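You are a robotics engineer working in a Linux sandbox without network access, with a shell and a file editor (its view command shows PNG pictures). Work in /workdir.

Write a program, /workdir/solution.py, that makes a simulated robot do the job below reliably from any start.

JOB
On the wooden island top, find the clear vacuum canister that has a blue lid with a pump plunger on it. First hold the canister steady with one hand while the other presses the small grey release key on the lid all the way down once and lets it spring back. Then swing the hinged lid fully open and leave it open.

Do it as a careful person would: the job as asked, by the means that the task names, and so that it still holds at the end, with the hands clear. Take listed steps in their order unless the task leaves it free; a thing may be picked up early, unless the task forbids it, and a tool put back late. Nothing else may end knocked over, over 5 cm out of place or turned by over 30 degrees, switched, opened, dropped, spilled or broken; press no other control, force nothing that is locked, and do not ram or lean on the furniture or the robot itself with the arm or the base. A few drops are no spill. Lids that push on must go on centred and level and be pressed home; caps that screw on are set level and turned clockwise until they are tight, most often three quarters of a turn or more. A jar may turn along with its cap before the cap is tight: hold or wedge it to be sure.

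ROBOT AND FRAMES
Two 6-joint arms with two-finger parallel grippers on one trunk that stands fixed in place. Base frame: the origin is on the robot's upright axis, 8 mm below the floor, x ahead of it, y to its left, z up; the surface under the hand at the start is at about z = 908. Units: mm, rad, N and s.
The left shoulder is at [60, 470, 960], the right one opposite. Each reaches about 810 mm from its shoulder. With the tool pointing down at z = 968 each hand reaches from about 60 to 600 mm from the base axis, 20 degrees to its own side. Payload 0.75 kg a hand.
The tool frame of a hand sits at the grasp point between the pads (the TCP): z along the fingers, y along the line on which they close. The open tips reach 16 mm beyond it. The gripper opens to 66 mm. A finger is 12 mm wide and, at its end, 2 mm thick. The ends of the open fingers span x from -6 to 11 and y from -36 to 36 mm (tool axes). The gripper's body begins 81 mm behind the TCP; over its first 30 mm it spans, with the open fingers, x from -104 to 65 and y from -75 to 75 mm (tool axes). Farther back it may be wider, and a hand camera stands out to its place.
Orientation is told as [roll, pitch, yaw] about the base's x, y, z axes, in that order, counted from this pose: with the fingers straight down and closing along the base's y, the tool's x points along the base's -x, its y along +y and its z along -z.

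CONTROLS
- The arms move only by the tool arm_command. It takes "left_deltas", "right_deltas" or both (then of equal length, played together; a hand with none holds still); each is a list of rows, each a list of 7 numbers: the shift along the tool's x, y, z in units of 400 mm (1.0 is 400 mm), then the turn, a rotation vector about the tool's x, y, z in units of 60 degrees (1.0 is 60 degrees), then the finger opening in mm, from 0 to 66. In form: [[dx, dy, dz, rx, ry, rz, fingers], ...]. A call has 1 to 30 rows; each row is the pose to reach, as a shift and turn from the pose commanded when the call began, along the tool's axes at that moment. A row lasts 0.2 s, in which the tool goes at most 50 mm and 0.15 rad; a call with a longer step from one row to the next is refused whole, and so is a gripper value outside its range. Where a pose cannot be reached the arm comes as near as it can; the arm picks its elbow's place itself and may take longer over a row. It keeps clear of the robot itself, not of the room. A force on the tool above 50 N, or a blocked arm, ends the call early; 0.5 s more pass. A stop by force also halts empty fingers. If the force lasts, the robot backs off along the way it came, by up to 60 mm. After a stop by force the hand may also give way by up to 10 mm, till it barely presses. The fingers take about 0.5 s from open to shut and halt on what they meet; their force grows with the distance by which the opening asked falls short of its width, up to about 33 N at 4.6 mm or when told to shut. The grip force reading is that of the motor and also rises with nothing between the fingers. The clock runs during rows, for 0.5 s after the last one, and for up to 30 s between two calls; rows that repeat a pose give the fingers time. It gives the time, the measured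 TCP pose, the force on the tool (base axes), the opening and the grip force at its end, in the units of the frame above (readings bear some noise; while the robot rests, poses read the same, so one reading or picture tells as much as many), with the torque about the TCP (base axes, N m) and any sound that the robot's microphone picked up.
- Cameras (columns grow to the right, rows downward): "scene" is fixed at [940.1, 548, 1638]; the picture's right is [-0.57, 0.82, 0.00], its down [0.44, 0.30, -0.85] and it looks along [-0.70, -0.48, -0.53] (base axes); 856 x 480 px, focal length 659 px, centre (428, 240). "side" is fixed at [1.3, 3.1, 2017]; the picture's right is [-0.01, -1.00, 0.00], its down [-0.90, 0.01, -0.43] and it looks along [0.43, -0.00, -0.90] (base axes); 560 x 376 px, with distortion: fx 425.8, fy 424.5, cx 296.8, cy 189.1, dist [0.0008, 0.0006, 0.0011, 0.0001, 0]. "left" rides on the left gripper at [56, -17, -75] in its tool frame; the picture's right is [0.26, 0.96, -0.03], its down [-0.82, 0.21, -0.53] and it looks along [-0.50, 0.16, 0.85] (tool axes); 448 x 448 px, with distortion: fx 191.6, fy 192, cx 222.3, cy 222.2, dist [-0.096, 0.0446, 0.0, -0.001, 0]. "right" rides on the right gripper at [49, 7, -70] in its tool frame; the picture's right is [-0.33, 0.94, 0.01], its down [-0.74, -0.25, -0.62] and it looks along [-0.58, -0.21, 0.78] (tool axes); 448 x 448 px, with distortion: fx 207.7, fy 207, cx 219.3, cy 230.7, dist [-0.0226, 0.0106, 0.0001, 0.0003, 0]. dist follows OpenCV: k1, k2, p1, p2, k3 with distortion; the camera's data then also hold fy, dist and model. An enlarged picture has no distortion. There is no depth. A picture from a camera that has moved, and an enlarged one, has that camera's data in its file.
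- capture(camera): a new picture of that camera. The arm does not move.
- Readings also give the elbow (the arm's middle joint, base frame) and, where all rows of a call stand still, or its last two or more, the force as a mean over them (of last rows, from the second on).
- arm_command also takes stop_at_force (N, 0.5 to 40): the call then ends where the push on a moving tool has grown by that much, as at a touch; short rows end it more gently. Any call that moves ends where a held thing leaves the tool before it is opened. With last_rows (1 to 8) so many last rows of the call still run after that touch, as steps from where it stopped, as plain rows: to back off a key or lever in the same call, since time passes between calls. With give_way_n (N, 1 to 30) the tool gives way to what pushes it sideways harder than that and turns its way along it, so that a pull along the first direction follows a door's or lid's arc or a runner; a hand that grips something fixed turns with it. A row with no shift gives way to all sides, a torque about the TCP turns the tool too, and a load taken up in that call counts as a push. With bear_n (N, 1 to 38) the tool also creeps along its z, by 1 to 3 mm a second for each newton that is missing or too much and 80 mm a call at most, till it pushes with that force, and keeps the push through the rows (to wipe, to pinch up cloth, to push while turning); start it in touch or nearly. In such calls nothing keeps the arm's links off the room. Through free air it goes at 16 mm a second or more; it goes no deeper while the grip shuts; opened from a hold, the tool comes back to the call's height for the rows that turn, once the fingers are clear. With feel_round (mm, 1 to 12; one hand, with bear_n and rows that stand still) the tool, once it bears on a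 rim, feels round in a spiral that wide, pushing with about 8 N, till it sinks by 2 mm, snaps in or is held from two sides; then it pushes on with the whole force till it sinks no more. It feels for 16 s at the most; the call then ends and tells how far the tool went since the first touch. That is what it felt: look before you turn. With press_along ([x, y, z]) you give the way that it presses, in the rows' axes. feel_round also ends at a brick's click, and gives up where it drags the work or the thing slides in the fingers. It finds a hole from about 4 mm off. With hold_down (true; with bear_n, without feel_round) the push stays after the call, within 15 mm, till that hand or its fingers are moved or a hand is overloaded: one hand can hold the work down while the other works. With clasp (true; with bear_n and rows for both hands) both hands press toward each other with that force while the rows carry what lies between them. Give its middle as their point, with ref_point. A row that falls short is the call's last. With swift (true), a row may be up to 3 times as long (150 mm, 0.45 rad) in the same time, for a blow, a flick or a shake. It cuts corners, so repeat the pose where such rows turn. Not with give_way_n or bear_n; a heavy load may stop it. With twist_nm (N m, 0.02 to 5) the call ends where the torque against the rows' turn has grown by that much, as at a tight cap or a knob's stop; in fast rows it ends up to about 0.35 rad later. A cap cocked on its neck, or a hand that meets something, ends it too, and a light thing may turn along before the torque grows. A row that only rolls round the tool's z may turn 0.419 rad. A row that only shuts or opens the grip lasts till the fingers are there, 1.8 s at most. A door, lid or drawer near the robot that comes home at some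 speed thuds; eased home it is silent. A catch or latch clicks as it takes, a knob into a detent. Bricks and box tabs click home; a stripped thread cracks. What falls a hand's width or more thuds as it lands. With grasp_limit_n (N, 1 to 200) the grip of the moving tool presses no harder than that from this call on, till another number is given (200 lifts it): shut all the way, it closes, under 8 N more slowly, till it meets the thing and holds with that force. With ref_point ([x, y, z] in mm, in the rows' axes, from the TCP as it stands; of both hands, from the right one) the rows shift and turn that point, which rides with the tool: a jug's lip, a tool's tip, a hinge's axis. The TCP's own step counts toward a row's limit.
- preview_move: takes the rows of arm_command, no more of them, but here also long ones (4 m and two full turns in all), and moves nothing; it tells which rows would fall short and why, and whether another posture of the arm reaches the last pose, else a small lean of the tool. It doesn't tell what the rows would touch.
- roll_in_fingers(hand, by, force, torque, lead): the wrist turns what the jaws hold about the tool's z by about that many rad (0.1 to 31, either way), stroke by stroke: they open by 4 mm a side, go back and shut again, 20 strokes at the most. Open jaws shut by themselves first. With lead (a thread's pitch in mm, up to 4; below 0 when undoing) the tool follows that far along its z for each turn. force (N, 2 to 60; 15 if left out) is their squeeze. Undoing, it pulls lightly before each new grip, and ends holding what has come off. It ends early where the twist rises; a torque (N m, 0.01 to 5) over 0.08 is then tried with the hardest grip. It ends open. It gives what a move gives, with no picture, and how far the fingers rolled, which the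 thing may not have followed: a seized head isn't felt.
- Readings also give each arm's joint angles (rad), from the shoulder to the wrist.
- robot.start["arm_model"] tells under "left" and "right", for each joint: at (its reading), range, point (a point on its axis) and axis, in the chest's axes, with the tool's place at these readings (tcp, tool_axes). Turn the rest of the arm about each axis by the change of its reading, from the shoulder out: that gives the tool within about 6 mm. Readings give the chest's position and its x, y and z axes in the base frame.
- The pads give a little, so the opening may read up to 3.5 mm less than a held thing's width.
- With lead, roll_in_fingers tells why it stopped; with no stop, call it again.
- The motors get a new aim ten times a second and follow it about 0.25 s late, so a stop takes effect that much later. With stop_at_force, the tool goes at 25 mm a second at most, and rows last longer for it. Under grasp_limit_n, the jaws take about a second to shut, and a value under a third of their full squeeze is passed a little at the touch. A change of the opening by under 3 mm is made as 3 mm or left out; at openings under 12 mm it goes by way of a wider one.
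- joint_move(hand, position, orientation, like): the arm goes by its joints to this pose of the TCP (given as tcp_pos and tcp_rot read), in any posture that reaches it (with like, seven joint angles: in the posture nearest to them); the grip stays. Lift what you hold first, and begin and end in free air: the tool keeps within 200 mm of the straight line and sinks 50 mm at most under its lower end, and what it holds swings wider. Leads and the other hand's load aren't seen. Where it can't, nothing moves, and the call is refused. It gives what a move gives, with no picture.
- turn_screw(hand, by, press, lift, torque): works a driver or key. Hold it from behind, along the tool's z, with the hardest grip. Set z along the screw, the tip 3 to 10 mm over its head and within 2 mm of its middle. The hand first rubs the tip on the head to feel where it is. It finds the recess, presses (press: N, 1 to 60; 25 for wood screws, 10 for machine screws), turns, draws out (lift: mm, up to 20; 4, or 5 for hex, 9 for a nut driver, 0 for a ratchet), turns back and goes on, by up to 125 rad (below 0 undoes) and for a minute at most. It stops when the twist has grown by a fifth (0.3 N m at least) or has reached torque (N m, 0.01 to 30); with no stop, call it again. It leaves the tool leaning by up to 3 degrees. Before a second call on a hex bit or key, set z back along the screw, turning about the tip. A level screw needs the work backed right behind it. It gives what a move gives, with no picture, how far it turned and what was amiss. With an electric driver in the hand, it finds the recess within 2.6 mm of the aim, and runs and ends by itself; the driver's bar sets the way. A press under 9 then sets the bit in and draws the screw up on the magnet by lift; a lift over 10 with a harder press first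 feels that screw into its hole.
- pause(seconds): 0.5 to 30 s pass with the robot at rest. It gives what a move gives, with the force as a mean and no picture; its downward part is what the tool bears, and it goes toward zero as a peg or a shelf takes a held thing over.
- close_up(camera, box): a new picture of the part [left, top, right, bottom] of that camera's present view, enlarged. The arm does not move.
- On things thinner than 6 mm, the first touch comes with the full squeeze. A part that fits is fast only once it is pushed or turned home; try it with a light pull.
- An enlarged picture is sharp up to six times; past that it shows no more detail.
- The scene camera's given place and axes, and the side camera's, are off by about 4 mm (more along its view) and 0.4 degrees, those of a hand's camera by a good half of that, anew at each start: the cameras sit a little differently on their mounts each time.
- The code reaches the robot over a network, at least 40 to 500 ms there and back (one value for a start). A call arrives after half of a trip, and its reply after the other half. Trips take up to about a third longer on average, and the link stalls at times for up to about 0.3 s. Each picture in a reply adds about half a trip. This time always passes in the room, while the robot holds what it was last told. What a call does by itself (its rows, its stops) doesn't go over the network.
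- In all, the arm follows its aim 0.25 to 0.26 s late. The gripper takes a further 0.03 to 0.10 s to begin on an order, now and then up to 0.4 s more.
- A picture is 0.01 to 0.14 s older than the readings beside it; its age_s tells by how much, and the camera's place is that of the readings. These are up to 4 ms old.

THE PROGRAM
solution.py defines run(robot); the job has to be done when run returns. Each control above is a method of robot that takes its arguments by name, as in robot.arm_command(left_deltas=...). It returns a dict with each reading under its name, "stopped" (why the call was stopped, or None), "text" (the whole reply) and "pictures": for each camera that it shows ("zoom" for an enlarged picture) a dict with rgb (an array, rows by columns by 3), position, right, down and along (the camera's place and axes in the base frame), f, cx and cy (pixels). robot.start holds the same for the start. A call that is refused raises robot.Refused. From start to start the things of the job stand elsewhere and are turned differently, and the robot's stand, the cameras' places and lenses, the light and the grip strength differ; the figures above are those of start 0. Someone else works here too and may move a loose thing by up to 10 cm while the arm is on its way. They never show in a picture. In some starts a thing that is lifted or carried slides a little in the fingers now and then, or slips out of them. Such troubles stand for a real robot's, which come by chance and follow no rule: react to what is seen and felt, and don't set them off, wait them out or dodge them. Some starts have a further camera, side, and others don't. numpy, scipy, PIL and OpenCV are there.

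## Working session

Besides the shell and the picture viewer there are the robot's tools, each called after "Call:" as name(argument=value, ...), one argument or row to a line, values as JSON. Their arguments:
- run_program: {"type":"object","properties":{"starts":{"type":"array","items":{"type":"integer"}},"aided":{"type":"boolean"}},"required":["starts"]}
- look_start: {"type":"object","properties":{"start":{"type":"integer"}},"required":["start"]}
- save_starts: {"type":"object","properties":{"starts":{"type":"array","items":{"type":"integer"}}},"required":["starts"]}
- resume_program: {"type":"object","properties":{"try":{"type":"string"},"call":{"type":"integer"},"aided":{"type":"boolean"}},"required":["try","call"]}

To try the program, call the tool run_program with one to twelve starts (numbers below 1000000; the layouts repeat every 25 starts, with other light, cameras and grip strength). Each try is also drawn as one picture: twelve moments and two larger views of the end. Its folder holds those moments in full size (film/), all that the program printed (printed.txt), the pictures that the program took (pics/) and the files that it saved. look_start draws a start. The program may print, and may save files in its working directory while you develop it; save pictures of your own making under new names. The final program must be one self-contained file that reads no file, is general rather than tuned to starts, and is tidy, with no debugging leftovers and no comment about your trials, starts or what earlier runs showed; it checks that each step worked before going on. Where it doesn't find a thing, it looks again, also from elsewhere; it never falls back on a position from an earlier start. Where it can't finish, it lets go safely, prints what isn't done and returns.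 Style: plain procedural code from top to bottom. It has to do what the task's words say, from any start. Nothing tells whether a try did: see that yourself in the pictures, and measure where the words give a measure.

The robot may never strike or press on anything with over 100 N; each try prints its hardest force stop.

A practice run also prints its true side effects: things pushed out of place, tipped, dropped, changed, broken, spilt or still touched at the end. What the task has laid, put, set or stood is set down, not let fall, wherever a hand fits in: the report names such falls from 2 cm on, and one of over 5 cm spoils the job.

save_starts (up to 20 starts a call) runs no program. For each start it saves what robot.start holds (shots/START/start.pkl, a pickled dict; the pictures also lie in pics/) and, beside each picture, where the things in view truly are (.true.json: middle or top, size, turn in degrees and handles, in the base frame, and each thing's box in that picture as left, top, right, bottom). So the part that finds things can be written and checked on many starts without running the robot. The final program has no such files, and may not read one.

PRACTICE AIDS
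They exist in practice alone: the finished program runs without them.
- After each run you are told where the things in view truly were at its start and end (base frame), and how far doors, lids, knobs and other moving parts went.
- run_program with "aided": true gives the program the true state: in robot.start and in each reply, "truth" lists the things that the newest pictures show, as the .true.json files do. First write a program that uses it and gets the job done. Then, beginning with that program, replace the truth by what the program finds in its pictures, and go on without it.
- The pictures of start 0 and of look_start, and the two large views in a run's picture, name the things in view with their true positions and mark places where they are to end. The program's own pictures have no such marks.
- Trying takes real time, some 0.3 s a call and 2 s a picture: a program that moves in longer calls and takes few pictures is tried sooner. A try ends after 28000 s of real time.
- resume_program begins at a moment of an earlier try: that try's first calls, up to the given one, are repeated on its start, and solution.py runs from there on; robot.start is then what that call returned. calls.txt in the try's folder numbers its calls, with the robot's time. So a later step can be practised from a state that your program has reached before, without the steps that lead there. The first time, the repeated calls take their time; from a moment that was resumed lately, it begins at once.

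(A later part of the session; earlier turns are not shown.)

View /workdir/pics/h.png

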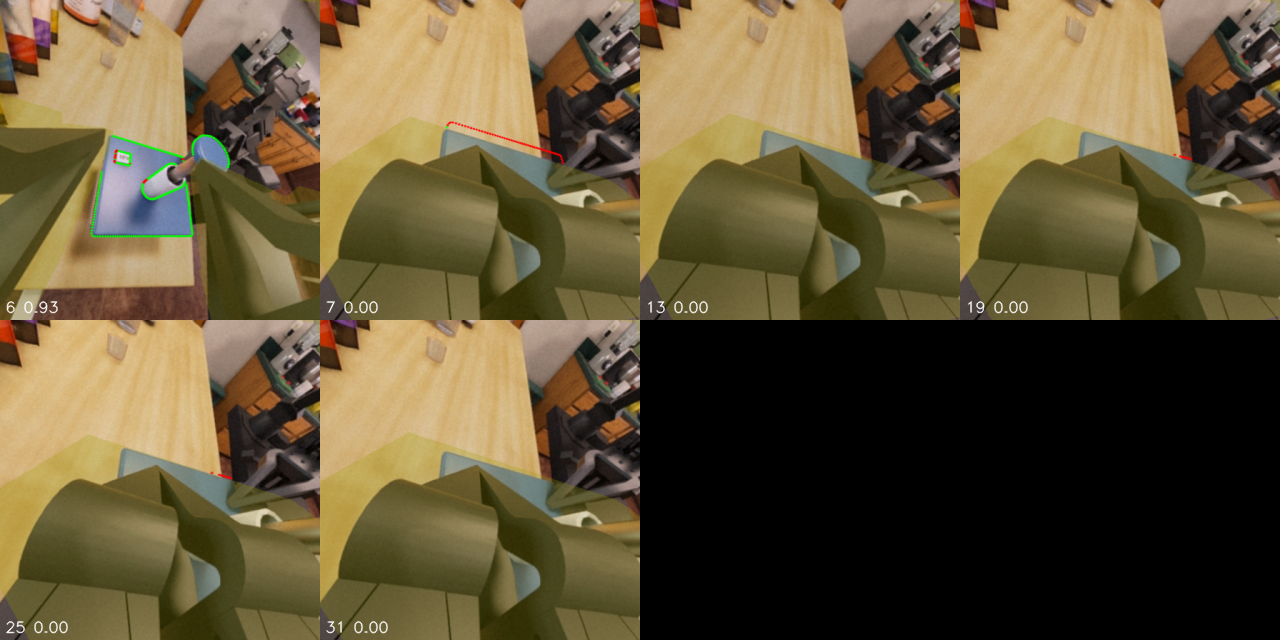

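```bash
cd /workdir && cat dev/main.py | sed -n 1,380p
```

```text
"""Hold the vacuum canister, press its release key once, then swing its lid fully open.

Lengths are in mm, angles in degrees and poses are 4 x 4 matrices. The canister's frame sits
under its middle on the table: x along the hinge, y toward the hinge, z up.
"""
from itertools import product

import cv2
import numpy as np
from numpy.linalg import inv, norm
from scipy.spatial.transform import Rotation

HANDS = ('left', 'right')
UPPER_ARM, FOREARM, WRIST_TO_TCP = 305.8, 300, 199.7
JOINT_SLACK = np.array([0.1, 0.55, 0.4, 0.25, 0.25, 0])
FINGERS_DOWN = np.diag([-1., 1., -1.])
TIP_X, TIP_Z, TIP_HALF_WIDTH = 3.5, 16, 5

TABLE_ABOUT = 905
LID_BOTTOM, LID_TOP, WALL_Y, LIP_Y = 80, 92, -65, -79
HINGE_AT = (0, 66.5, 86)
KEY_TOP = (50, -40, 97.5)
BARREL, ROD, KNOB = (15.7, 92, 152), (8, 152, 200), (19, 200, 210)  # radius, bottom, top
AJAR, FULLY_OPEN = 0.9, 100

HOLD_OPENING, WIDE = 56, 66
MOST_FORCE, FREE_LID_LOAD = 42, 2.8
LIGHT_LAG, FIRM_LAG = 7, 20
TAP_STROKES = (80, 110, 149, 149)
OTHER, BLUE, HIDDEN = 0, 1, 2


def require(condition, trouble):
    if not condition:
        raise RuntimeError(trouble)


# ---------------------------------------------------------------- geometry

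def pose(rotation, position):
    matrix = np.eye(4)
    matrix[:3, :3], matrix[:3, 3] = rotation, position
    return matrix


def shift(x, y, z):
    return pose(np.eye(3), (x, y, z))


def turn(axes, angles):
    return pose(Rotation.from_euler(axes, angles, degrees=True).as_matrix(), 0)


def apply(matrix, points):
    return np.asarray(points, float) @ matrix[:3, :3].T + matrix[:3, 3]


def turn_between(a, b):
    return Rotation.from_matrix(a[:3, :3].T @ b[:3, :3]).as_rotvec(degrees=True)


def swung(angle):
    """The lid's pose in the canister's frame when it is open by this angle."""
    return shift(*HINGE_AT) @ turn('x', -angle) @ inv(shift(*HINGE_AT))


def lattice(xs, ys, zs):
    return np.array(list(product(xs, ys, zs)), float)


def drum(radius, *heights):
    return np.array([[radius * np.cos(a), radius * np.sin(a), z] for a in np.arange(24) * np.pi / 12 for z in heights])


def rounded(points, radius):
    ball = lattice(*[np.linspace(-1, 1, 5)] * 3)
    ball = ball[np.abs(ball).max(1) == 1]
    return (points[:, None] + radius * ball / norm(ball, axis=1, keepdims=True)).reshape(-1, 3)


LID_PARTS = {
    'plate': (rounded(lattice((-71, 71), (-75, 61), (84, 88)), 4), BLUE),
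    'key': (lattice((39, 61), (-49, -31), (93, 97.3)), OTHER),
    'barrel': (drum(*BARREL), OTHER),
    'rod': (drum(*ROD), HIDDEN),
    'knob': (np.vstack([drum(*np.add(KNOB, bevel)) for bevel in ((0, 2.5, -2.5), (-2, 0, 0))]), BLUE),
}

# Finger roots, rail, the two camera housings and the wrist, in the tool frame.
HAND_BODY = np.vstack([
    lattice((-27, 0, 31), np.linspace(-30, 30, 5), (-50,)),
    lattice((-26, -4, 18), np.linspace(-75, 75, 9), (-72, -97)),
    lattice((45, 66), (-26, 0, 26), (-66, -90)),
    lattice((-110, -85, -60), (-22, 0, 22), (-95, -135)),
    lattice((-35, -8, 20), (-26, 0, 26), np.linspace(-110, -210, 5)),
])


# ---------------------------------------------------------------- pictures

def prepare(picture):
    """The picture as an ideal pinhole view, with maps of its absolute and relative blueness."""
    view = dict(picture)
    rgb = picture['rgb']
    view['seen'] = np.ones(rgb.shape[:2], np.uint8)
    if picture.get('dist') is not None:
        f, cx, cy = picture['f'], picture['cx'], picture['cy']
        lens = np.array([[f, 0, cx], [0, picture.get('fy', f), cy], [0, 0, 1]])
        ideal = np.array([[f, 0, cx], [0, f, cy], [0, 0, 1]])
        maps = cv2.initUndistortRectifyMap(lens, np.float64(picture['dist']), None, ideal, rgb.shape[1::-1], cv2.CV_32F)
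        rgb = cv2.remap(rgb, *maps, cv2.INTER_LINEAR, borderMode=cv2.BORDER_REPLICATE)
        view['seen'] = cv2.remap(view['seen'], *maps, cv2.INTER_NEAREST)
    red, green, blue = cv2.split(cv2.GaussianBlur(np.float32(rgb), (0, 0), 0.8))
    view['rgb'] = rgb
    view['tint'] = blue - 0.7 * red - 0.3 * green
    view['hue'] = view['tint'] / (blue + 25)
    return view


def blue_mask(view, level):
    return np.clip((view['hue'] - float(level)) / 0.08 + 0.5, 0, 1)


def project(view, points):
    rays = np.asarray(points) - view['position']
    depth = np.maximum(rays @ view['along'], 3)
    return np.stack([view['cx'] + view['f'] * (rays @ view['right']) / depth,
                     view['cy'] + view['f'] * (rays @ view['down']) / depth], -1)


def sample(image, pixels, how=cv2.INTER_LINEAR, outside=0):
    grid = np.float32(pixels).reshape(len(pixels), -1, 2)
    return cv2.remap(image, grid, None, how, borderValue=outside).reshape(pixels.shape[:-1])


def paint(image, pixels, value):
    cv2.fillPoly(image, [np.int32(np.clip(pixels, -8000, 8000) * 8)], value, shift=3)


def outline(eye, cloud, spacing=2.5):
    """Evenly spaced points round the silhouette of a convex cloud."""
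    rays = cloud - eye
    axes = np.linalg.svd(rays.mean(0)[None])[2]
    flat = rays @ axes[1:].T / np.maximum(np.abs(rays @ axes[0]), 1)[:, None]
    ring = cloud[cv2.convexHull(np.float32(flat * 1000), returnPoints=False)[:, 0]]
    ring = np.vstack([ring, ring[0]])
    along = np.r_[0, np.cumsum(norm(np.diff(ring, axis=0), axis=1))]
    stops = np.arange(0, along[-1], spacing)
    return np.column_stack([np.interp(stops, along, column) for column in ring.T])


def hide_fingers(view, tool, opening):
    """Mark the part of a hand's own picture that its fingers cover."""
    inner = opening / 2
    blade = np.vstack([lattice((-4, 10), (inner - 2, inner + 4), (18,)),
                       lattice((-25, 25), (inner, inner + 26), (-38,))])
    root = lattice((-27, 33), (inner, inner + 28), (-38, -62))
    for side, cloud in product((-1, 1), (blade, root)):
        paint(view['seen'], project(view, outline(view['position'], apply(tool, cloud * [1, side, 1]))), 0)


def expect(view, lid):
    """How the lid would look at this pose: where it is blue, and points and outward normals on that area's border."""
    eye = apply(inv(lid), view['position'])
    names = sorted(LID_PARTS, key=lambda name: -norm(LID_PARTS[name][0].mean(0) - eye))
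    names.remove('plate')
    names.insert(0 if eye[2] > LID_TOP else len(names), 'plate')
    labels = np.zeros(view['seen'].shape, np.uint8)
    points, normals = [], []
    for name in names:
        cloud, label = LID_PARTS[name]
        ring = outline(eye, cloud, 3 if name == 'plate' else 2)
        pixels = project(view, apply(lid, ring))
        paint(labels, pixels, label)
        tangent = np.roll(pixels, -1, 0) - np.roll(pixels, 1, 0)
        points.append(ring)
        normals.append(tangent[:, ::-1] * [1, -1] / (norm(tangent, axis=1, keepdims=True) + 1e-9))
    labels[view['seen'] == 0] = HIDDEN
    points, normals = np.vstack(points), np.vstack(normals)
    pixels = project(view, apply(lid, points))
    before, after = (sample(labels, pixels + d * normals, cv2.INTER_NEAREST, HIDDEN).astype(int) for d in (-2, 2))
    border = before + after == BLUE
    return labels == BLUE, points[border], (normals * (before - after)[:, None])[border]


def border_offsets(view, image, least_drop, pixels, normals, reach):
    """How far along each normal the blue really ends, and whether it does so clearly."""
    half = max(2, reach // 3)
    steps = np.arange(-reach - half, reach + half + 1)
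    lines = pixels[:, None] + steps[None, :, None] * normals[:, None]
    drop = cv2.filter2D(sample(image, lines), -1, np.r_[np.ones(half), 0, -np.ones(half)][None] / half)
    drop *= cv2.erode(sample(view['seen'], lines, cv2.INTER_NEAREST), np.ones((1, 2 * half + 1)))
    drop = drop[:, half:-half]
    best = np.argmax(drop[:, 1:-1] * (1 - 0.4 * (steps[half + 1:-half - 1] / reach) ** 2), 1) + 1
    low, top, high = (drop[np.arange(len(best)), best + d] for d in (-1, 0, 1))
    fraction = np.clip((high - low) / np.maximum(2 * (2 * top - low - high), 1e-6), -1, 1)
    return best - reach + fraction, (top > least_drop) & (low > 0) & (high > 0)


def nudge(centre, amounts):
    return centre @ pose(Rotation.from_rotvec(amounts[3:], degrees=True).as_matrix(), amounts[:3]) @ inv(centre)


def fit_lid(view, guess, centre, spread):
    """Shift and turn the guess about a centre, by about the spread, till its blue borders lie on the picture's.

    Gives the pose and the share of the borders that match.
    """
    area, points, _ = expect(view, guess)
    if len(points) < 40:
        return guess, 0
    blue = blue_mask(view, np.clip(0.45 * np.percentile(view['hue'][area], 65) - 0.02, 0, 0.2))
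    amounts = np.zeros(6)
    for reach in (40, 30, 20, 14, 9, 6, 4, 4, 4):
        lid = nudge(centre, amounts) @ guess
        area, points, normals = expect(view, lid)
        if len(points) < 40:
            return guess, 0
        pixels = project(view, apply(lid, points))
        image, least_drop = (blue, 0.3) if reach > 6 else (view['tint'], 6)
        offsets, clear = border_offsets(view, image, least_drop, pixels, normals, reach)
        moved = [project(view, apply(nudge(centre, amounts + d) @ guess, points)) for d in np.eye(6) * 0.01]
        slopes = ((moved - pixels) * normals).sum(2).T / 0.01
        firmness = (0.8 * reach / np.array(spread)) ** 2
        step = np.zeros(6)
        for width in np.geomspace(reach, reach / 6, 8):
            weighted = slopes.T * clear / (1 + ((offsets - slopes @ step) / width) ** 2) ** 2
            step = np.linalg.solve(weighted @ slopes + np.diag(firmness), weighted @ offsets - firmness * amounts)
        amounts += step
    slack = np.clip(view['f'] / norm(apply(lid, points) - view['position'], axis=1), 1.3, 3)
    matching = np.mean(clear & (np.abs(offsets - slopes @ step) < slack))
    return nudge(centre, amounts) @ guess, matching * min(1, blue[area].mean() / 0.3)


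def blue_squares(view):
    """The likeliest poses of a lid-sized blue square over the work top."""
    cell = 5
    grid = np.stack(np.meshgrid(np.arange(150, 850, cell), np.arange(-550, 550, cell), [TABLE_ABOUT + LID_TOP]), -1)
    grid = grid[:, :, 0]
    plan = sample((blue_mask(view, 0) + blue_mask(view, 0.14)) * view['seen'] / 2, project(view, grid))
    across, ahead = np.mgrid[-135:136:cell, -135:136:cell]
    yaws = np.arange(0, 90, 7.5)
    matches = []
    for c, s in zip(np.cos(np.radians(yaws)), np.sin(np.radians(yaws))):
        size = np.maximum(np.abs(c * ahead + s * across), np.abs(c * across - s * ahead))
        inside, around = size < 73, (size > 78) & (size < 98)
        matches.append(cv2.filter2D(plan, -1, inside / inside.sum() - around / around.sum()))
    match, yaw = np.max(matches, 0), yaws[np.argmax(matches, 0)]
    squares = []
    while len(squares) < 3 and match.max() > 0.25:
        best = np.unravel_index(match.argmax(), match.shape)
        squares.append(shift(*grid[best][:2], TABLE_ABOUT) @ turn('z', yaw[best]))
        match[norm(grid - grid[best], axis=2) < 120] = 0
    return squares


# ---------------------------------------------------------------- looking

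def look(rig, camera):
    view = prepare(rig['robot'].capture(camera=camera)['pictures'][camera])
    if camera in HANDS:
        hide_fingers(view, reading(rig, camera), rig['now'][camera + '_opening'])
    return view


def look_closely(rig, camera, point, radius):
    """An enlarged view from a fixed camera of what lies round a point."""
    whole = rig['robot'].start['pictures'][camera]
    size = np.array(whole['rgb'].shape[1::-1])
    half = np.minimum(whole['f'] * radius / norm(point - whole['position']) * size / size[1], size / 2)
    middle = np.clip(project(whole, point), half, size - half)
    box = [int(edge) for edge in (*(middle - half), *(middle + half))]
    return prepare(rig['robot'].close_up(camera=camera, box=box)['pictures']['zoom'])


def search(rig, camera):
    """The shut canister's pose as one camera sees it, and how well it matches."""
    whole = look(rig, camera)
    best = (None, 0)
    for square in blue_squares(whole):
        if camera in HANDS:
            view, spread = whole, (30, 30, 30, 5, 5, 10)
        else:
            view, spread = look_closely(rig, camera, apply(square, (0, 0, 115)), 140), (20, 20, 20, 0.4, 0.4, 10)
        fits = [fit_lid(view, square @ turn('z', quarter) @ shift(0, 7, 0), square @ shift(0, 0, LID_TOP), spread)
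                for quarter in (0, 90, 180, 270)]
        best = max(fits + [best], key=lambda fit: fit[1])
        if best[1] > 0.6:
            break
    return best


def upright(lid):
    """The pose of the canister standing level under a lid, and the lid's opening angle."""
    canister = shift(*apply(lid, HINGE_AT)) @ turn('z', np.degrees(np.arctan2(lid[1, 0], lid[0, 0])))
    return canister @ inv(shift(*HINGE_AT)), -turn_between(canister, lid)[0]


def spot(rig, cameras):
    """The shut canister's pose from whichever of these cameras sees it best, or None."""
    lid, match = max((search(rig, camera) for camera in cameras), key=lambda fit: fit[1])
    return upright(lid)[0] if match > 0.6 else None


def sight(rig, hand, lid, doubt):
    """Learn from a hand's own picture of the lid how far the hand truly is from its reading.

    The doubt tells about how far off the present estimate may be; a fit that is twice as far off does not count.
    """
    view, tool = look(rig, hand), reading(rig, hand)
    guess = tool @ inv(actual(rig, hand)) @ lid
    best, best_match = None, 0.5
    for offset, spread in product(sorted(lattice(*[(0, -doubt, doubt)] * 3), key=norm), (8, 3)):
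        seen, match = fit_lid(view, shift(*offset) @ guess, tool, np.repeat((spread, spread / 2), 3))
        error = inv(tool) @ lid @ inv(seen) @ tool
        if match > best_match and norm((error - rig['error'][hand])[:3, 3]) < 2 * doubt:
            best, best_match = error, match
        if best_match > 0.85:
            break
    require(best is not None, f'the {hand} hand does not see the lid where it was')
    rig['error'][hand] = best


def measure_lid(rig, canister, angles, least_match):
    """The canister's pose and the lid's angle by the fixed cameras, starting from these angles; None if unclear."""
    fits = []
    for camera in rig['fixed']:
        view = look_closely(rig, camera, apply(canister, (0, 60, 130)), 190)
        fits += [fit_lid(view, canister @ swung(angle), canister @ shift(*HINGE_AT), (15, 15, 10, 15, 0.4, 6))
                 for angle in angles]
    lid, match = max(fits, key=lambda fit: fit[1])
    return upright(lid) if match > least_match else None


# ---------------------------------------------------------------- arm kinematics

def wrist_frame(waist, shoulder, elbow):
    """The forearm's frame at the wrist, seen from the shoulder."""
    return turn('ZY', (waist, -shoulder)) @ shift(UPPER_ARM, 0, 0) @ turn('y', 90 + elbow) @ shift(0, 0, FOREARM)


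def posture(rig, hand, tool):
    """Waist, shoulder, elbow, forearm roll, wrist bend and tool spin for a tool pose, with the elbow up."""
    x, y, z = apply(tool, (0, 0, -WRIST_TO_TCP)) - rig['shoulder'][hand]
    elbow = np.arccos(np.clip((norm((x, y, z)) ** 2 - UPPER_ARM ** 2 - FOREARM ** 2) / (2 * UPPER_ARM * FOREARM), -1, 1))
    shoulder = np.arctan2(z, np.hypot(x, y)) + np.arctan2(np.sin(elbow), UPPER_ARM / FOREARM + np.cos(elbow))
    arm = np.degrees((np.arctan2(y, x), shoulder, elbow))
    wrist = wrist_frame(*arm)[:3, :3].T @ tool[:3, :3]
    angles = (np.arctan2(wrist[1, 2], wrist[0, 2]), np.arccos(np.clip(wrist[2, 2], -1, 1)),
              np.arctan2(wrist[2, 1], -wrist[2, 0]))
    return np.r_[arm, np.degrees(angles)]


def tool_at(rig, hand, joints):
    return shift(*rig['shoulder'][hand]) @ wrist_frame(*joints[:3]) @ turn('ZYZ', joints[3:]) @ shift(0, 0, WRIST_TO_TCP)


def reading(rig, hand):
    rotation = Rotation.from_euler('xyz', rig['now'][hand + '_tcp_rot']).as_matrix()
    return pose(rotation @ FINGERS_DOWN, rig['now'][hand + '_tcp_pos'])


def actual(rig, hand):
    return reading(rig, hand) @ rig['error'][hand]


# ---------------------------------------------------------------- planning

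def over(value, easy, limit):
    """A cost that begins past the easy value, is 1 at the limit and soars beyond it."""
    share = max(0, (value - easy) / (limit - easy))
    return share ** 2 + 30 * max(0, share - 1)


def box_distance(points, low, high):
    outside = np.maximum(low - points, points - high)
    return norm(np.maximum(outside, 0), axis=1) + np.minimum(outside.max(1), 0)


def crowding(tool, angle=0):
```

```bash
cd /workdir && cat dev/main.py | sed -n 381,760p; cat dev/ed.py; cat dev/tr.sh
```

```text
    """The cost of the hand's nearness to the table and the canister, for a tool pose in the canister's frame."""
    body = apply(tool, HAND_BODY)
    by_lid = apply(inv(swung(angle)), body)
    by_pump = np.column_stack([norm(by_lid[:, :2], axis=1), by_lid[:, 2]])
    gaps = [body[:, 2] - 8,
            box_distance(body, (-75, WALL_Y, 0), (75, 65, LID_BOTTOM)),
            box_distance(by_lid, (-75, LIP_Y, LID_BOTTOM), (75, 65, LID_TOP)),
            box_distance(by_pump, (-KNOB[0], LID_TOP), (KNOB[0], KNOB[2])) - 7]
    return over(np.min(gaps), 30, 12)


def awkwardness(rig, hand, canister, tool, angle=0):
    """The cost of a tool pose in the canister's frame: joint limits, tight spots and likeness to poses that failed."""
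    _, _, elbow, roll, bend, spin = posture(rig, hand, canister @ tool)
    beyond = apply(canister @ tool, HAND_BODY)[:, 0].max() - canister[0, 3]
    repeats = sum(norm(turn_between(failed, canister @ tool)) < 20 for failed in rig['failed'])
    return (over(elbow, 64, 26) + over(bend, 38, 17) + over(bend, 70, 112) + over(abs(roll), 70, 150)
            + over(abs(spin), 100, 155) + crowding(tool, angle) + over(beyond, 0, 170) + repeats / 2)


def blindness(rig, hand, tool):
    """The share of the lid's landmarks that the hand's camera misses from a tool pose in the canister's frame."""
    view, mount = rig['eyes'][hand]
    marks = np.vstack([lattice((-75, 0, 75), (LIP_Y, 0, 65), (LID_TOP,)), KEY_TOP, (0, 0, 205)])
    return 1 - sample(view['seen'], project(view, apply(mount @ inv(tool), marks)), cv2.INTER_NEAREST).mean()


def stand_off(tool):
    return shift(0, 0, 45) @ tool @ shift(0, 0, -65)


def astride(slope, lean, flip, opening):
    """A tool pose with the lower fingertip at the origin, pointing along y, the jaws square to an edge along x."""
    return (turn('x', -90 - slope) @ turn('y', lean) @ shift(0, -opening / 2, 0) @ turn('z', flip)
            @ shift(-TIP_X, 0, -TIP_Z))


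def hold_poses():
    """Poses with one fingertip on the lid and the other just off the canister's wall, each with its own cost."""
    for (side, wall), along, slope, lean, flip in product(((180, 65), (90, 75), (-90, 75)), (-42, -20, 20, 42),
                                                          (35, 45, 55), range(-45, 46, 15), (0, 180)):
        height = LID_TOP - HOLD_OPENING * np.cos(np.radians(slope))
        tool = turn('z', side) @ shift(along, -wall - 7, height) @ astride(slope, lean, flip, HOLD_OPENING)
        to_key = norm(apply(tool, (0, 0, TIP_Z))[:2] - KEY_TOP[:2])
        yield over(abs(lean), 0, 60) + over(abs(slope - 50), 0, 30) + over(to_key, 100, 60), tool


def press_poses():
    """Poses with the lowest corner of the shut fingertips on the key, each with its own cost."""
    for heading, dip, spin in product(np.arange(0, 360, 7.5), (30, 37, 45, 55, 65), range(-170, 180, 20)):
        tool = turn('ZYZ', (heading, 90 + dip, spin))
        corner = TIP_X + TIP_HALF_WIDTH * np.clip(-tool[2, 0] / 0.2, -1, 1)
        yield 1.3 * over(dip, 75, 35), shift(*KEY_TOP) @ tool @ shift(-corner, 0, -TIP_Z)


def lift_ways():
    """The ways to set the lower finger under the lid's lip, the upper one clear of the key, each with its own cost."""
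    for along, slope, lean, flip in product((-45, -20, 0, 20), (15, 25, 35), range(-60, 61, 15), (0, 180)):
        yield over(abs(lean), 10, 65) + over(slope, 20, 40) + over(abs(along), 0, 90), (along, slope, lean, flip, 0, 0)


def lift_pose(way, angle):
    """The tool pose in the canister's frame at which the lower finger carries the lid's lip at this angle."""
    along, slope, lean, flip, levelling, swivel = way
    share = np.clip(angle / FULLY_OPEN, 0, 1)
    tucked = (WALL_Y - LIP_Y - 1.5 - TIP_HALF_WIDTH * abs(np.sin(np.radians(lean)))) / np.cos(np.radians(slope))
    depth = np.interp(angle, (30, 70), (tucked, 26))
    slope -= levelling * share
    lip = apply(swung(angle), (along, LIP_Y, LID_BOTTOM))
    tip = lip + apply(turn('x', -max(slope, angle)), (0, depth, 0))
    return shift(*tip) @ astride(slope, lean + swivel * share, flip, WIDE)


def run_up(tool):
    """The pose from which a tap on the lip starts: as low as the upper finger allows."""
    upper_tip = apply(tool, lattice((TIP_X,), (-WIDE / 2, WIDE / 2), (TIP_Z,)))[:, 2].max()
    return shift(0, 0, LID_TOP + 5 - upper_tip) @ tool


def tap_poses():
    """Poses under the shut lid's lip with room for a run-up, each with its own cost."""
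    for cost, way in lift_ways():
        yield 2 * cost + crowding(run_up(lift_pose(way, 0))), lift_pose(way, 0)


def ranked(rig, hand, canister, poses):
    """The poses that suit a hand best, cheapest first."""
    rough = sorted(((cost + awkwardness(rig, hand, canister, tool), tool) for cost, tool in poses), key=lambda c: c[0])
    return sorted(((cost + awkwardness(rig, hand, canister, stand_off(tool))
                    + 2 * blindness(rig, hand, stand_off(tool)) + blindness(rig, hand, shift(0, 0, 15) @ tool), tool)
                   for cost, tool in rough[:120]), key=lambda c: c[0])[:20]


def plan_release(rig, canister):
    """Which hand holds and which presses, and their tool poses in the canister's frame."""
    plans = []
    for holder, presser in (HANDS, HANDS[::-1]):
        for (hold_cost, hold), (press_cost, press) in product(ranked(rig, holder, canister, hold_poses()),
                                                              ranked(rig, presser, canister, press_poses())):
            swept = np.vstack([apply(press, HAND_BODY), apply(stand_off(press), HAND_BODY)])
            gap = norm(swept[:, None] - apply(hold, HAND_BODY), axis=2).min()
            plans.append((hold_cost + press_cost + over(gap, 90, 50), holder, hold, presser, press))
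    return min(plans, key=lambda plan: plan[0])


def plan_tap(rig, canister):
    """Which hand taps the lip, and its tool pose in the canister's frame."""
    return min(((*ranked(rig, hand, canister, tap_poses())[0], hand) for hand in HANDS), key=lambda plan: plan[0])


def plan_lift(rig, canister, angle):
    """Which hand swings the lid open from this angle, and the way it does so."""
    plans = []
    for hand, (cost, way) in product(HANDS, lift_ways()):
        first = lift_pose(way, angle)
        cost += awkwardness(rig, hand, canister, shift(0, -15, -14) @ first, angle)
        if cost < 10:
            cost += (awkwardness(rig, hand, canister, stand_off(first), angle)
                     + 3 * blindness(rig, hand, inv(swung(angle)) @ stand_off(first)))
        plans.append((cost, hand, way))
    whole = []
    for (cost, hand, way), levelling, swivel in product(sorted(plans)[:30], (-15, 0, 15), (-20, 0, 20)):
        way = (*way[:4], levelling, swivel)
        swing = max(awkwardness(rig, hand, canister, lift_pose(way, later), later) for later in (25, 50, 75, 106))
        whole.append((cost + 2 * swing + over(abs(swivel) + abs(levelling), 0, 70), hand, way))
    return min(whole)


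# ---------------------------------------------------------------- moving

def send(rig, hand, steps, grasp_limit_n=200, swift=False):
    """One arm call. The steps are poses relative to the one last commanded."""
    rows = [[*map(float, step[:3, 3] / 400), *map(float, turn_between(np.eye(4), step) / 60), rig['opening'][hand]]
            for step in steps]
    rig['now'] = rig['robot'].arm_command(**{hand + '_deltas': rows}, grasp_limit_n=grasp_limit_n, swift=swift)
    rig['clicked'] |= 'click' in str(rig['now'].get('heard'))
    require(not rig['now']['stopped'], rig['now']['stopped'])


def subdivide(poses, stride):
    """The same path in straight steps that are no longer than the stride and turn less than a row may."""
    path = poses[:1]
    for start, goal in zip(poses, poses[1:]):
        travel, twist = goal[:3, 3] - start[:3, 3], turn_between(start, goal)
        count = int(max(norm(travel) / stride, norm(twist) / 7.5)) + 1
        path += [pose(start[:3, :3] @ Rotation.from_rotvec(twist * share, degrees=True).as_matrix(),
                      start[:3, 3] + travel * share) for share in np.arange(1, count + 1) / count]
    return path


def follow(rig, hand, waypoints, stride):
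    """Take the tool through true poses. Friction makes each joint trail its command, so the command leads it."""
    path = subdivide([actual(rig, hand), *waypoints], stride)
    joints = [posture(rig, hand, tool @ inv(rig['error'][hand])) for tool in path]
    commands = [tool_at(rig, hand, joints[0] + rig['lead'][hand])]
    for before, after in zip(joints, joints[1:]):
        rig['lead'][hand] = np.clip(rig['lead'][hand] + 8 * (after - before), -JOINT_SLACK, JOINT_SLACK)
        commands.append(tool_at(rig, hand, after + rig['lead'][hand]))
    commands = subdivide(commands, stride + 8)
    for first in range(0, len(commands) - 1, 30):
        send(rig, hand, [inv(commands[first]) @ command for command in commands[first + 1:first + 31]])


def miss(rig, hand, goal):
    return goal[:3, 3] - actual(rig, hand)[:3, 3]


def move_by(rig, hand, travel):
    """Shift the tool along the base axes; gives how far it really went."""
    before = actual(rig, hand)
    follow(rig, hand, [shift(*travel) @ before], 5)
    return -miss(rig, hand, before)


def settle(rig, hand, goal, within=2.5):
    """Go to a true pose and correct till the tool is there."""
    for _ in range(8):
        follow(rig, hand, [goal], 12)
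        if norm(miss(rig, hand, goal)) < within:
            return
    require(norm(miss(rig, hand, goal)) < 3 * within, f'the {hand} hand cannot get to its place')


def rise(rig, hand, height, step):
    """Raise the command in steps till the tool itself has risen by this much."""
    for _ in range(120 // step):
        height -= move_by(rig, hand, (0, 0, step))[2]
        if height < 0:
            break


def lower(rig, hand, goal, most_lag):
    """Lower a hand in small steps to a true pose. Gives False if something holds it back by more than this lag."""
    lag = 0
    while miss(rig, hand, goal)[2] < 0:
        if lag > most_lag:
            rig['bearing'].add(hand)
            return False
        sideways = np.clip(miss(rig, hand, goal)[:2], -3, 3) * (lag < 1.5)
        lag = max(0, lag + 2 + move_by(rig, hand, (*sideways, -3))[2])
    return True


def touch_down(rig, hand, goal):
    """Lower a hand onto a true pose till it bears lightly on what is there."""
    require(lower(rig, hand, shift(0, 0, 8) @ goal, FIRM_LAG) and not lower(rig, hand, shift(0, 0, -8) @ goal, LIGHT_LAG),
            f'the {hand} hand did not feel the lid where it should be')


def bear_down(rig, hand, depth, till_click=False):
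    """Press harder by lowering the command up to this far; gives how far it was lowered."""
    lowered = 0
    while lowered < depth and norm(rig['now'][hand + '_ft_force']) < MOST_FORCE and not (till_click and rig['clicked']):
        move_by(rig, hand, (0, 0, -4))
        lowered += 4
    return lowered


def swing_arm(rig, hand, goal):
    """Go to a far pose joint by joint, turning at the waist while the arm is drawn in and high."""
    start, end = posture(rig, hand, actual(rig, hand)), posture(rig, hand, goal)
    outer, inner = sorted((start, end), key=lambda joints: joints[1])
    corner = np.r_[outer[0], 0.75 * inner[1:3] + 0.25 * outer[1:3], (inner[3:] + outer[3:]) / 2]
    legs = np.vstack([np.linspace(start, corner, 7)[1:], np.linspace(corner, end, 7)[1:]])
    follow(rig, hand, [tool_at(rig, hand, joints) for joints in legs], 40)


def come_near(rig, hand, opening, lid, tool, near):
    """Bring a hand to a pose near its working pose, correcting it by its own camera on the way and there."""
    rig['opening'][hand] = WIDE
    rig['out'].append(hand)
    swing_arm(rig, hand, stand_off(tool))
    settle(rig, hand, stand_off(tool), 10)
    sight(rig, hand, lid, 27)
    rig['opening'][hand] = opening
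    settle(rig, hand, near)
    sight(rig, hand, lid, 6)
    settle(rig, hand, near)


def clear_hands(rig):
    """Let go and take the hands back to where they started, the last one out first."""
    for hand in rig['out'][::-1]:
        if hand in rig['bearing']:
            rise(rig, hand, 8, 20)
            rig['bearing'].remove(hand)
        back = actual(rig, hand) @ shift(0, 0, -30)
        follow(rig, hand, [back, shift(0, 0, 45) @ back @ shift(0, 0, -35)], 20)
        rig['error'][hand] = np.eye(4)
        swing_arm(rig, hand, rig['home'][hand])
        rig['out'].remove(hand)


# ---------------------------------------------------------------- the job

def locate(rig, last):
    """The canister's pose and the lid's angle. Looks where it last stood, then all over, then from either hand."""
    seen = last is not None and measure_lid(rig, last, np.linspace(0, FULLY_OPEN, 4), 0.65)
    if seen:
        return seen
    canister = spot(rig, rig['fixed'])
    for hand, side in zip(HANDS, (1, -1)):
        if canister is None:
            rig['out'].append(hand)
            swing_arm(rig, hand, shift(0, -200 * side, 40) @ rig['home'][hand] @ turn('ZY', (40 * side, -15)))
            canister = spot(rig, [hand])
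            clear_hands(rig)
    require(canister is not None, 'the canister is nowhere to be seen')
    return measure_lid(rig, canister, (0,), 0.5) or (canister, 0)


def take_hold(rig, hand, canister, tool):
    """Bear on the lid with one finger and close the other on the canister's wall."""
    come_near(rig, hand, HOLD_OPENING, canister, tool, shift(0, 0, 14) @ tool)
    touch_down(rig, hand, tool)
    rig['opening'][hand] = 0
    send(rig, hand, [np.eye(4)] * 8, grasp_limit_n=9)
    rig['opening'][hand] = WIDE
    require(rig['now'][hand + '_opening'] > 20, f'the {hand} hand has no hold of the canister')


def press_key(rig, hand, tool):
    """Press the key down to its stop. It clicks half way, so the push is doubled from there."""
    rig['clicked'] = False
    touch_down(rig, hand, tool)
    depth = bear_down(rig, hand, 70, till_click=True)
    require(rig['clicked'], 'the release key did not click')
    rig['released'] = True
    bear_down(rig, hand, depth + 16)


def release(rig, canister):
    """Hold the canister with one hand and press the key with the other."""
    _, holder, hold, presser, press = plan_release(rig, canister)
    take_hold(rig, holder, canister, canister @ hold)
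    come_near(rig, presser, 0, canister, canister @ press, canister @ shift(0, 0, 18) @ press)
    require(rig['now'][holder + '_opening'] > 20, f'the {holder} hand has lost its hold of the canister')
    press_key(rig, presser, canister @ press)


def reach_under_lip(rig, hand, canister, angle, tool):
    """Set the lower finger a little under the pose, in the canister's frame, at which it carries the lip."""
    view, mount = rig['eyes'][hand]
    eye_over_lid = apply(tool @ inv(mount), view['position'])[2] - LID_TOP
    near = shift(0, -30, max(-5, 25 - eye_over_lid)) @ tool
    come_near(rig, hand, WIDE, canister @ swung(angle), canister @ tool, canister @ near)
    for out, within in ((25, 8), (7, 4)):
        settle(rig, hand, canister @ shift(*apply(turn('x', -angle), (0, -out, -14))) @ tool, within)


def set_lip_down(rig, hand, canister, tool):
    """Lower the finger till it is free of the lip, then draw it out."""
    if lower(rig, hand, canister @ shift(0, -1, -10) @ tool, FIRM_LAG):
        move_by(rig, hand, -25 * canister[:3, 1])


def weigh_lip(rig, hand, tool):
    """Raise the lip a little; gives how much more the hand then bears than it did on its way up to it."""
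    free, laden = [], []
    for _ in range(30):
        rising = move_by(rig, hand, (0, 0, 3))[2] > 1.5
        height, load = -miss(rig, hand, tool)[2], -rig['now'][hand + '_ft_force'][2]
        if rising and height < -4:
            free.append(load)
        if rising and height > 5:
            laden.append(load)
        if len(laden) == 2:
            break
    require(free and laden, f'the {hand} hand could not feel the weight of the lid')
    return np.mean(laden) - np.median(free[-5:])


def tap_lip(rig, canister, stroke):
    """Free a stiff catch by a short, quick tap under the lip, which the canister is too heavy to follow."""
    _, tool, hand = plan_tap(rig, canister)
    reach_under_lip(rig, hand, canister, 0, tool)
    settle(rig, hand, canister @ shift(0, -2.5, 0) @ run_up(tool))
    move_by(rig, hand, (0, 0, 2))
    before = reading(rig, hand)
    send(rig, hand, [inv(before) @ shift(0, 0, z) @ before for z in (stroke, 72 - 0.3 * stroke)], swift=True)
    rig['lead'][hand] *= -1
    set_lip_down(rig, hand, canister, tool)


def carry_lip(rig, hand, canister, way, angle):
    """Carry the lip round the hinge to the lid's stop, checking on the way that the lid keeps up."""
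    lag = 0
    for aim in (25, 90, FULLY_OPEN + 2):
        if aim + lag > angle:
            arc = np.linspace(angle, aim + lag, int((aim + lag - angle) / 3) + 2)
            follow(rig, hand, [canister @ lift_pose(way, wider) for wider in arc], 9)
            seen = aim < FULLY_OPEN and measure_lid(rig, canister, (angle, aim), 0.6)
            angle = aim + lag
            lag = angle - seen[1] if seen else 3
            require(lag < 14, 'the lid has slipped off the finger')
    follow(rig, hand, [canister @ lift_pose(way, 85)], 12)


def swing_open(rig, canister, angle):
    """Swing the lid open by its lip. Sets it down again if a stiff catch makes the canister come up with it."""
    _, hand, way = plan_lift(rig, canister, angle)
    tool = lift_pose(way, angle)
    reach_under_lip(rig, hand, canister, angle, tool)
    if angle < AJAR:
        settle(rig, hand, canister @ shift(0, 0, -24) @ tool)
        if weigh_lip(rig, hand, canister @ tool) > FREE_LID_LOAD:
            set_lip_down(rig, hand, canister, tool)
            return
        angle = 6
    else:
        settle(rig, hand, canister @ lift_pose(way, angle - 3))
    carry_lip(rig, hand, canister, way, angle)


def set_up(robot):
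    """What the program keeps track of: the newest readings, and each hand's aim, error and fixed data."""
    start = robot.start
    rig = {'robot': robot, 'now': start, 'clicked': False, 'released': False, 'out': [], 'bearing': set(), 'failed': [],
           'fixed': [camera for camera in ('scene', 'side') if camera in start['pictures']],
           'opening': {}, 'error': {}, 'lead': {}, 'shoulder': {}, 'home': {}, 'eyes': {}}
import re
s=open('dev/main.py').read()
def put(name,new):
    global s
    m=re.search(r'^def '+name+r'\(.*?(?=^def |^# -----|\Z)',s,re.S|re.M); s=s[:m.start()]+(new.strip('\n')+'\n\n\n' if new else '')+s[m.end():]
def rep(a,b):
    global s
    assert s.count(a)==1,(s.count(a),a)
    s=s.replace(a,b)
def save():
    open('dev/main.py','w').write(s.rstrip('\n')+'\n')
    open('solution.py','w').write(s.rstrip('\n')+'\n'+open('dev/trace.py').read())
#!/bin/bash
sed 's/key -\?0.0 //; s/op 6[56].[0-9] [0-9.]* //; s/array//g; s/\.0\([],]\)/\1/g; s/lid -\?0.0 //' $1/trace.txt | tr -s ' ' | cut -c1-${2:-150}
```

```bash
cd /workdir && cat dev/main.py | sed -n 760,840p; cat dev/trace.py; cat dev/t9.py; ls runs | tail; cat runs/026_start43/printed.txt
```

```text
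           'opening': {}, 'error': {}, 'lead': {}, 'shoulder': {}, 'home': {}, 'eyes': {}}
    for hand in HANDS:
        rig['opening'][hand], rig['error'][hand], rig['lead'][hand] = WIDE, np.eye(4), np.zeros(6)
        rig['home'][hand] = reading(rig, hand)
        rig['shoulder'][hand] = np.add(start['chest position'], start['arm_model'][hand]['point'][1])
        view = prepare(start['pictures'][hand])
        hide_fingers(view, reading(rig, hand), 30)
        rig['eyes'][hand] = view, reading(rig, hand)
    return rig


def run(robot):
    rig = set_up(robot)
    canister, strokes, troubles = None, [], 0
    for _ in range(20):
        try:
            clear_hands(rig)
            canister, angle = locate(rig, canister)
            if not rig['released']:
                release(rig, canister)
            elif angle > FULLY_OPEN - 2.5:
                print(f'Done: the key was pressed and the lid stands open by {angle:.0f} degrees.')
                return
            elif angle < AJAR and strokes:
                print('The lid is still in its catch, so its lip gets a tap.')
                tap_lip(rig, canister, strokes.pop(0))
            else:
                strokes = list(TAP_STROKES)
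                swing_open(rig, canister, angle)
        except (RuntimeError, robot.Refused) as trouble:
            print(f'This step did not work: {trouble}')
            rig['failed'] += [actual(rig, hand) for hand in rig['out'][-1:]]
            troubles += 1
            if troubles == 6:
                break
    try:
        clear_hands(rig)
    except (RuntimeError, robot.Refused) as trouble:
        print(f'The hands are not clear: {trouble}')
    print('Not done: the lid was not seen fully open.' if rig['released'] else
          'Not done: the key is not pressed and the lid is not open.')


# ---- development tracing
import pickle, sys
np.set_printoptions(suppress=True, linewidth=250)
_L = []; _V = []; _S = {}
def _log(*a): _L.append(' '.join(map(str, a)))
_send = send
def send(rig, hand, steps, **o):
    try: return _send(rig, hand, steps, **o)
    finally:
        r = rig['now']; t = {x['name']: x for x in r.get('truth') or []}; c = t.get('vacuum canister', {})
        f = sys._getframe(1); names = []
        while f and f.f_code.co_name != 'run': names.append(f.f_code.co_name); f = f.f_back
        tips = ''
        if t: _S['true'] = ('true', t.get('vacuum canister lid', {}).get('now'), c.get('centre'), c.get('yaw'), c.get('tilt'))
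        if 'can' in _S:
            w = r[hand + '_opening'] / 2
            P = apply(inv(_S['can']) @ actual(rig, hand), [[TIP_X, w, 16], [TIP_X, -w, 16]]); P = P[np.argsort(P[:, 2])]
            tips = ' '.join(str(np.round(p, 1)) for p in (P if w > 2 else P[:1]))
        ex = {k: r[k] for k in r if not any(s in k for s in ('tcp_', 'ft_force', 'mean force', 'gripper_force', 'torque', 'opening', 'joint', 'elbow', 'chest', 'clock', 'text', 'truth', 'pictures')) and r[k]}
        _log(r['clock'], hand[0], '<'.join(n[:6] for n in [n for n in names if n not in ('follow', 'move_by', 'g')][:2]), len(steps), tips, 'F', np.round(r[hand + '_ft_force']).astype(int), 'op', r[hand + '_opening'], r[hand + '_gripper_force'],
             *(['key', t.get('vacuum release key', {}).get('now'), 'lid', t.get('vacuum canister lid', {}).get('now'), c.get('centre'), c.get('yaw'), c.get('tilt'), 'PLUNGER' * (t.get('vacuum pump plunger', {}).get('now', 0) > 0.3)] if t else []), ex or '')
_fit = fit_lid
def fit_lid(view, guess, centre, spread):
    out = _fit(view, guess, centre, spread)
    if _V and _V[-1]['id'] is view:
        if out[1] > _V[-1]['score']: _V[-1].update(lid=out[0], score=out[1], guess=guess, centre=centre)
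    else:
        if _V: _V[-1]['id'] = None
        _V.append(dict(id=view, view={k: v for k, v in view.items() if k not in ('tint', 'hue')}, lid=out[0], score=out[1], guess=guess, centre=centre, spread=spread, line=len(_L)))
    return out
_sight = sight
def sight(rig, hand, lid, *a):
    try: _sight(rig, hand, lid, *a)
    finally:
        E = rig['error'][hand]
        _log('  sight', hand, len(_V) - 1, round(_V[-1]['score'], 2), 'E', np.round(reading(rig, hand)[:3, :3] @ E[:3, 3], 1), np.round(turn_between(np.eye(4), E), 1))
def _wrap(name):
    f = globals()[name]
    def g(*a, **k):
        out = f(*a, **k)
        show = lambda o: (np.round(o[:3, 3], 1), round(float(np.degrees(np.arctan2(o[1, 0], o[0, 0]))), 1)) if getattr(o, 'shape', 0) == (4, 4) else round(float(o), 2) if isinstance(o, float) else o
        _log('##', name, [show(o) for o in out] if isinstance(out, tuple) else show(out), [round(float(v['score']), 2) for v in _V[-2:]], _S.get('true', ''))
        if name.startswith('plan'): _S['can'] = a[1]
        return out
    globals()[name] = g
for _n in ('spot', 'plan_release', 'plan_tap', 'plan_lift', 'measure_lid', 'weigh_lip'): _wrap(_n)
_run = run
def run(robot):
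    if 'scene' not in robot.start['pictures'] or 'left' not in robot.start['pictures']:
        for c in ('scene', 'side', 'left', 'right'): robot.start['pictures'].update(robot.capture(camera=c)['pictures'])
    robot.start.setdefault('arm_model', {'left': {'point': [0, [60, 470, 0]]}, 'right': {'point': [0, [60, -470, 0]]}})
    try: _run(robot)
    finally:
        open('trace.txt', 'w').write('\n'.join(_L) + '\n')
        if _V: _V[-1]['id'] = None
        pickle.dump(_V, open('fits.pkl', 'wb'))
import json,pickle,types,time,sys
from multiprocessing import Pool
exec(open('dev/main.py').read())
np.set_printoptions(suppress=True,linewidth=200)
def gap(tool):
    b=apply(tool,HAND_BODY);p=np.column_stack([norm(b[:,:2],axis=1),b[:,2]])
    return round(min(box_distance(p,(-r,l),(r,h)).min() for r,l,h in (BARREL,ROD,KNOB))),round(box_distance(b,(-75,-79,0),(75,65,92)).min()),round(b[:,2].min())
def one(i):
    global follow
    s=pickle.load(open(f'shots/{i%25}/start.pkl','rb'));rig=set_up(types.SimpleNamespace(start=s))
    c=[t for t in json.load(open(f'shots/{i%25}/pics/000_scene.true.json'))['things'] if t['name']=='vacuum canister'][0]
    C=shift(*(np.array(c['centre'])-[0,0,40]))@turn('z',c['yaw'])
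    if i>=25:
        r=np.random.default_rng(i);C=shift(*r.normal(0,25,2),0)@C@turn('z',r.normal(0,10))
    t0=time.time();cost,ho,H,pr,P=plan_release(rig,C);dt=time.time()-t0
    e=Rotation.from_matrix(P[:3,:3]).as_euler('ZYZ',True)-[0,90,0]
    got=[];follow=lambda rig,hand,w,st: got.append(w)
    swing_arm(rig,pr,stand_off(C@P));g=min(gap(inv(C)@t)[0] for t in subdivide(got[-1],15))
    g2=min(gap(t)[0] for t in subdivide([stand_off(P),shift(0,0,18)@P,P],8))
    hh=norm(np.vstack([apply(P,HAND_BODY),apply(stand_off(P),HAND_BODY)])[:,None]-apply(H,HAND_BODY),axis=2).min()
    return cost,f"{i} {C[:2,3].round()} {cost:.1f} {pr[0]} {e.round()} gap {gap(P)} path {g} {g2} hands {hh:.0f} elbow {posture(rig,pr,C@P)[2]:.0f} {posture(rig,pr,C@stand_off(P))[2]:.0f} blind {blindness(rig,pr,stand_off(P)):.2f} {blindness(rig,pr,shift(0,0,18)@P):.2f} {dt:.0f}s"
if __name__=='__main__':
    R=Pool(4).map(one,range(int(sys.argv[1])))
    for i,(c,l) in enumerate(R):
        if i<25 or c>5: print(l)
025_start16
025_start20
025_start24
025_start26
025_start43
025_start5
026_start13
026_start18
026_start20
026_start43
This step did not work: the left hand does not see the lid where it was
This step did not work: the left hand does not see the lid where it was
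This step did not work: the left hand does not see the lid where it was
This step did not work: the left hand does not see the lid where it was
This step did not work: the left hand does not see the lid where it was
This step did not work: the right hand cannot get to its place
Not done: the lid was not seen fully open.
```

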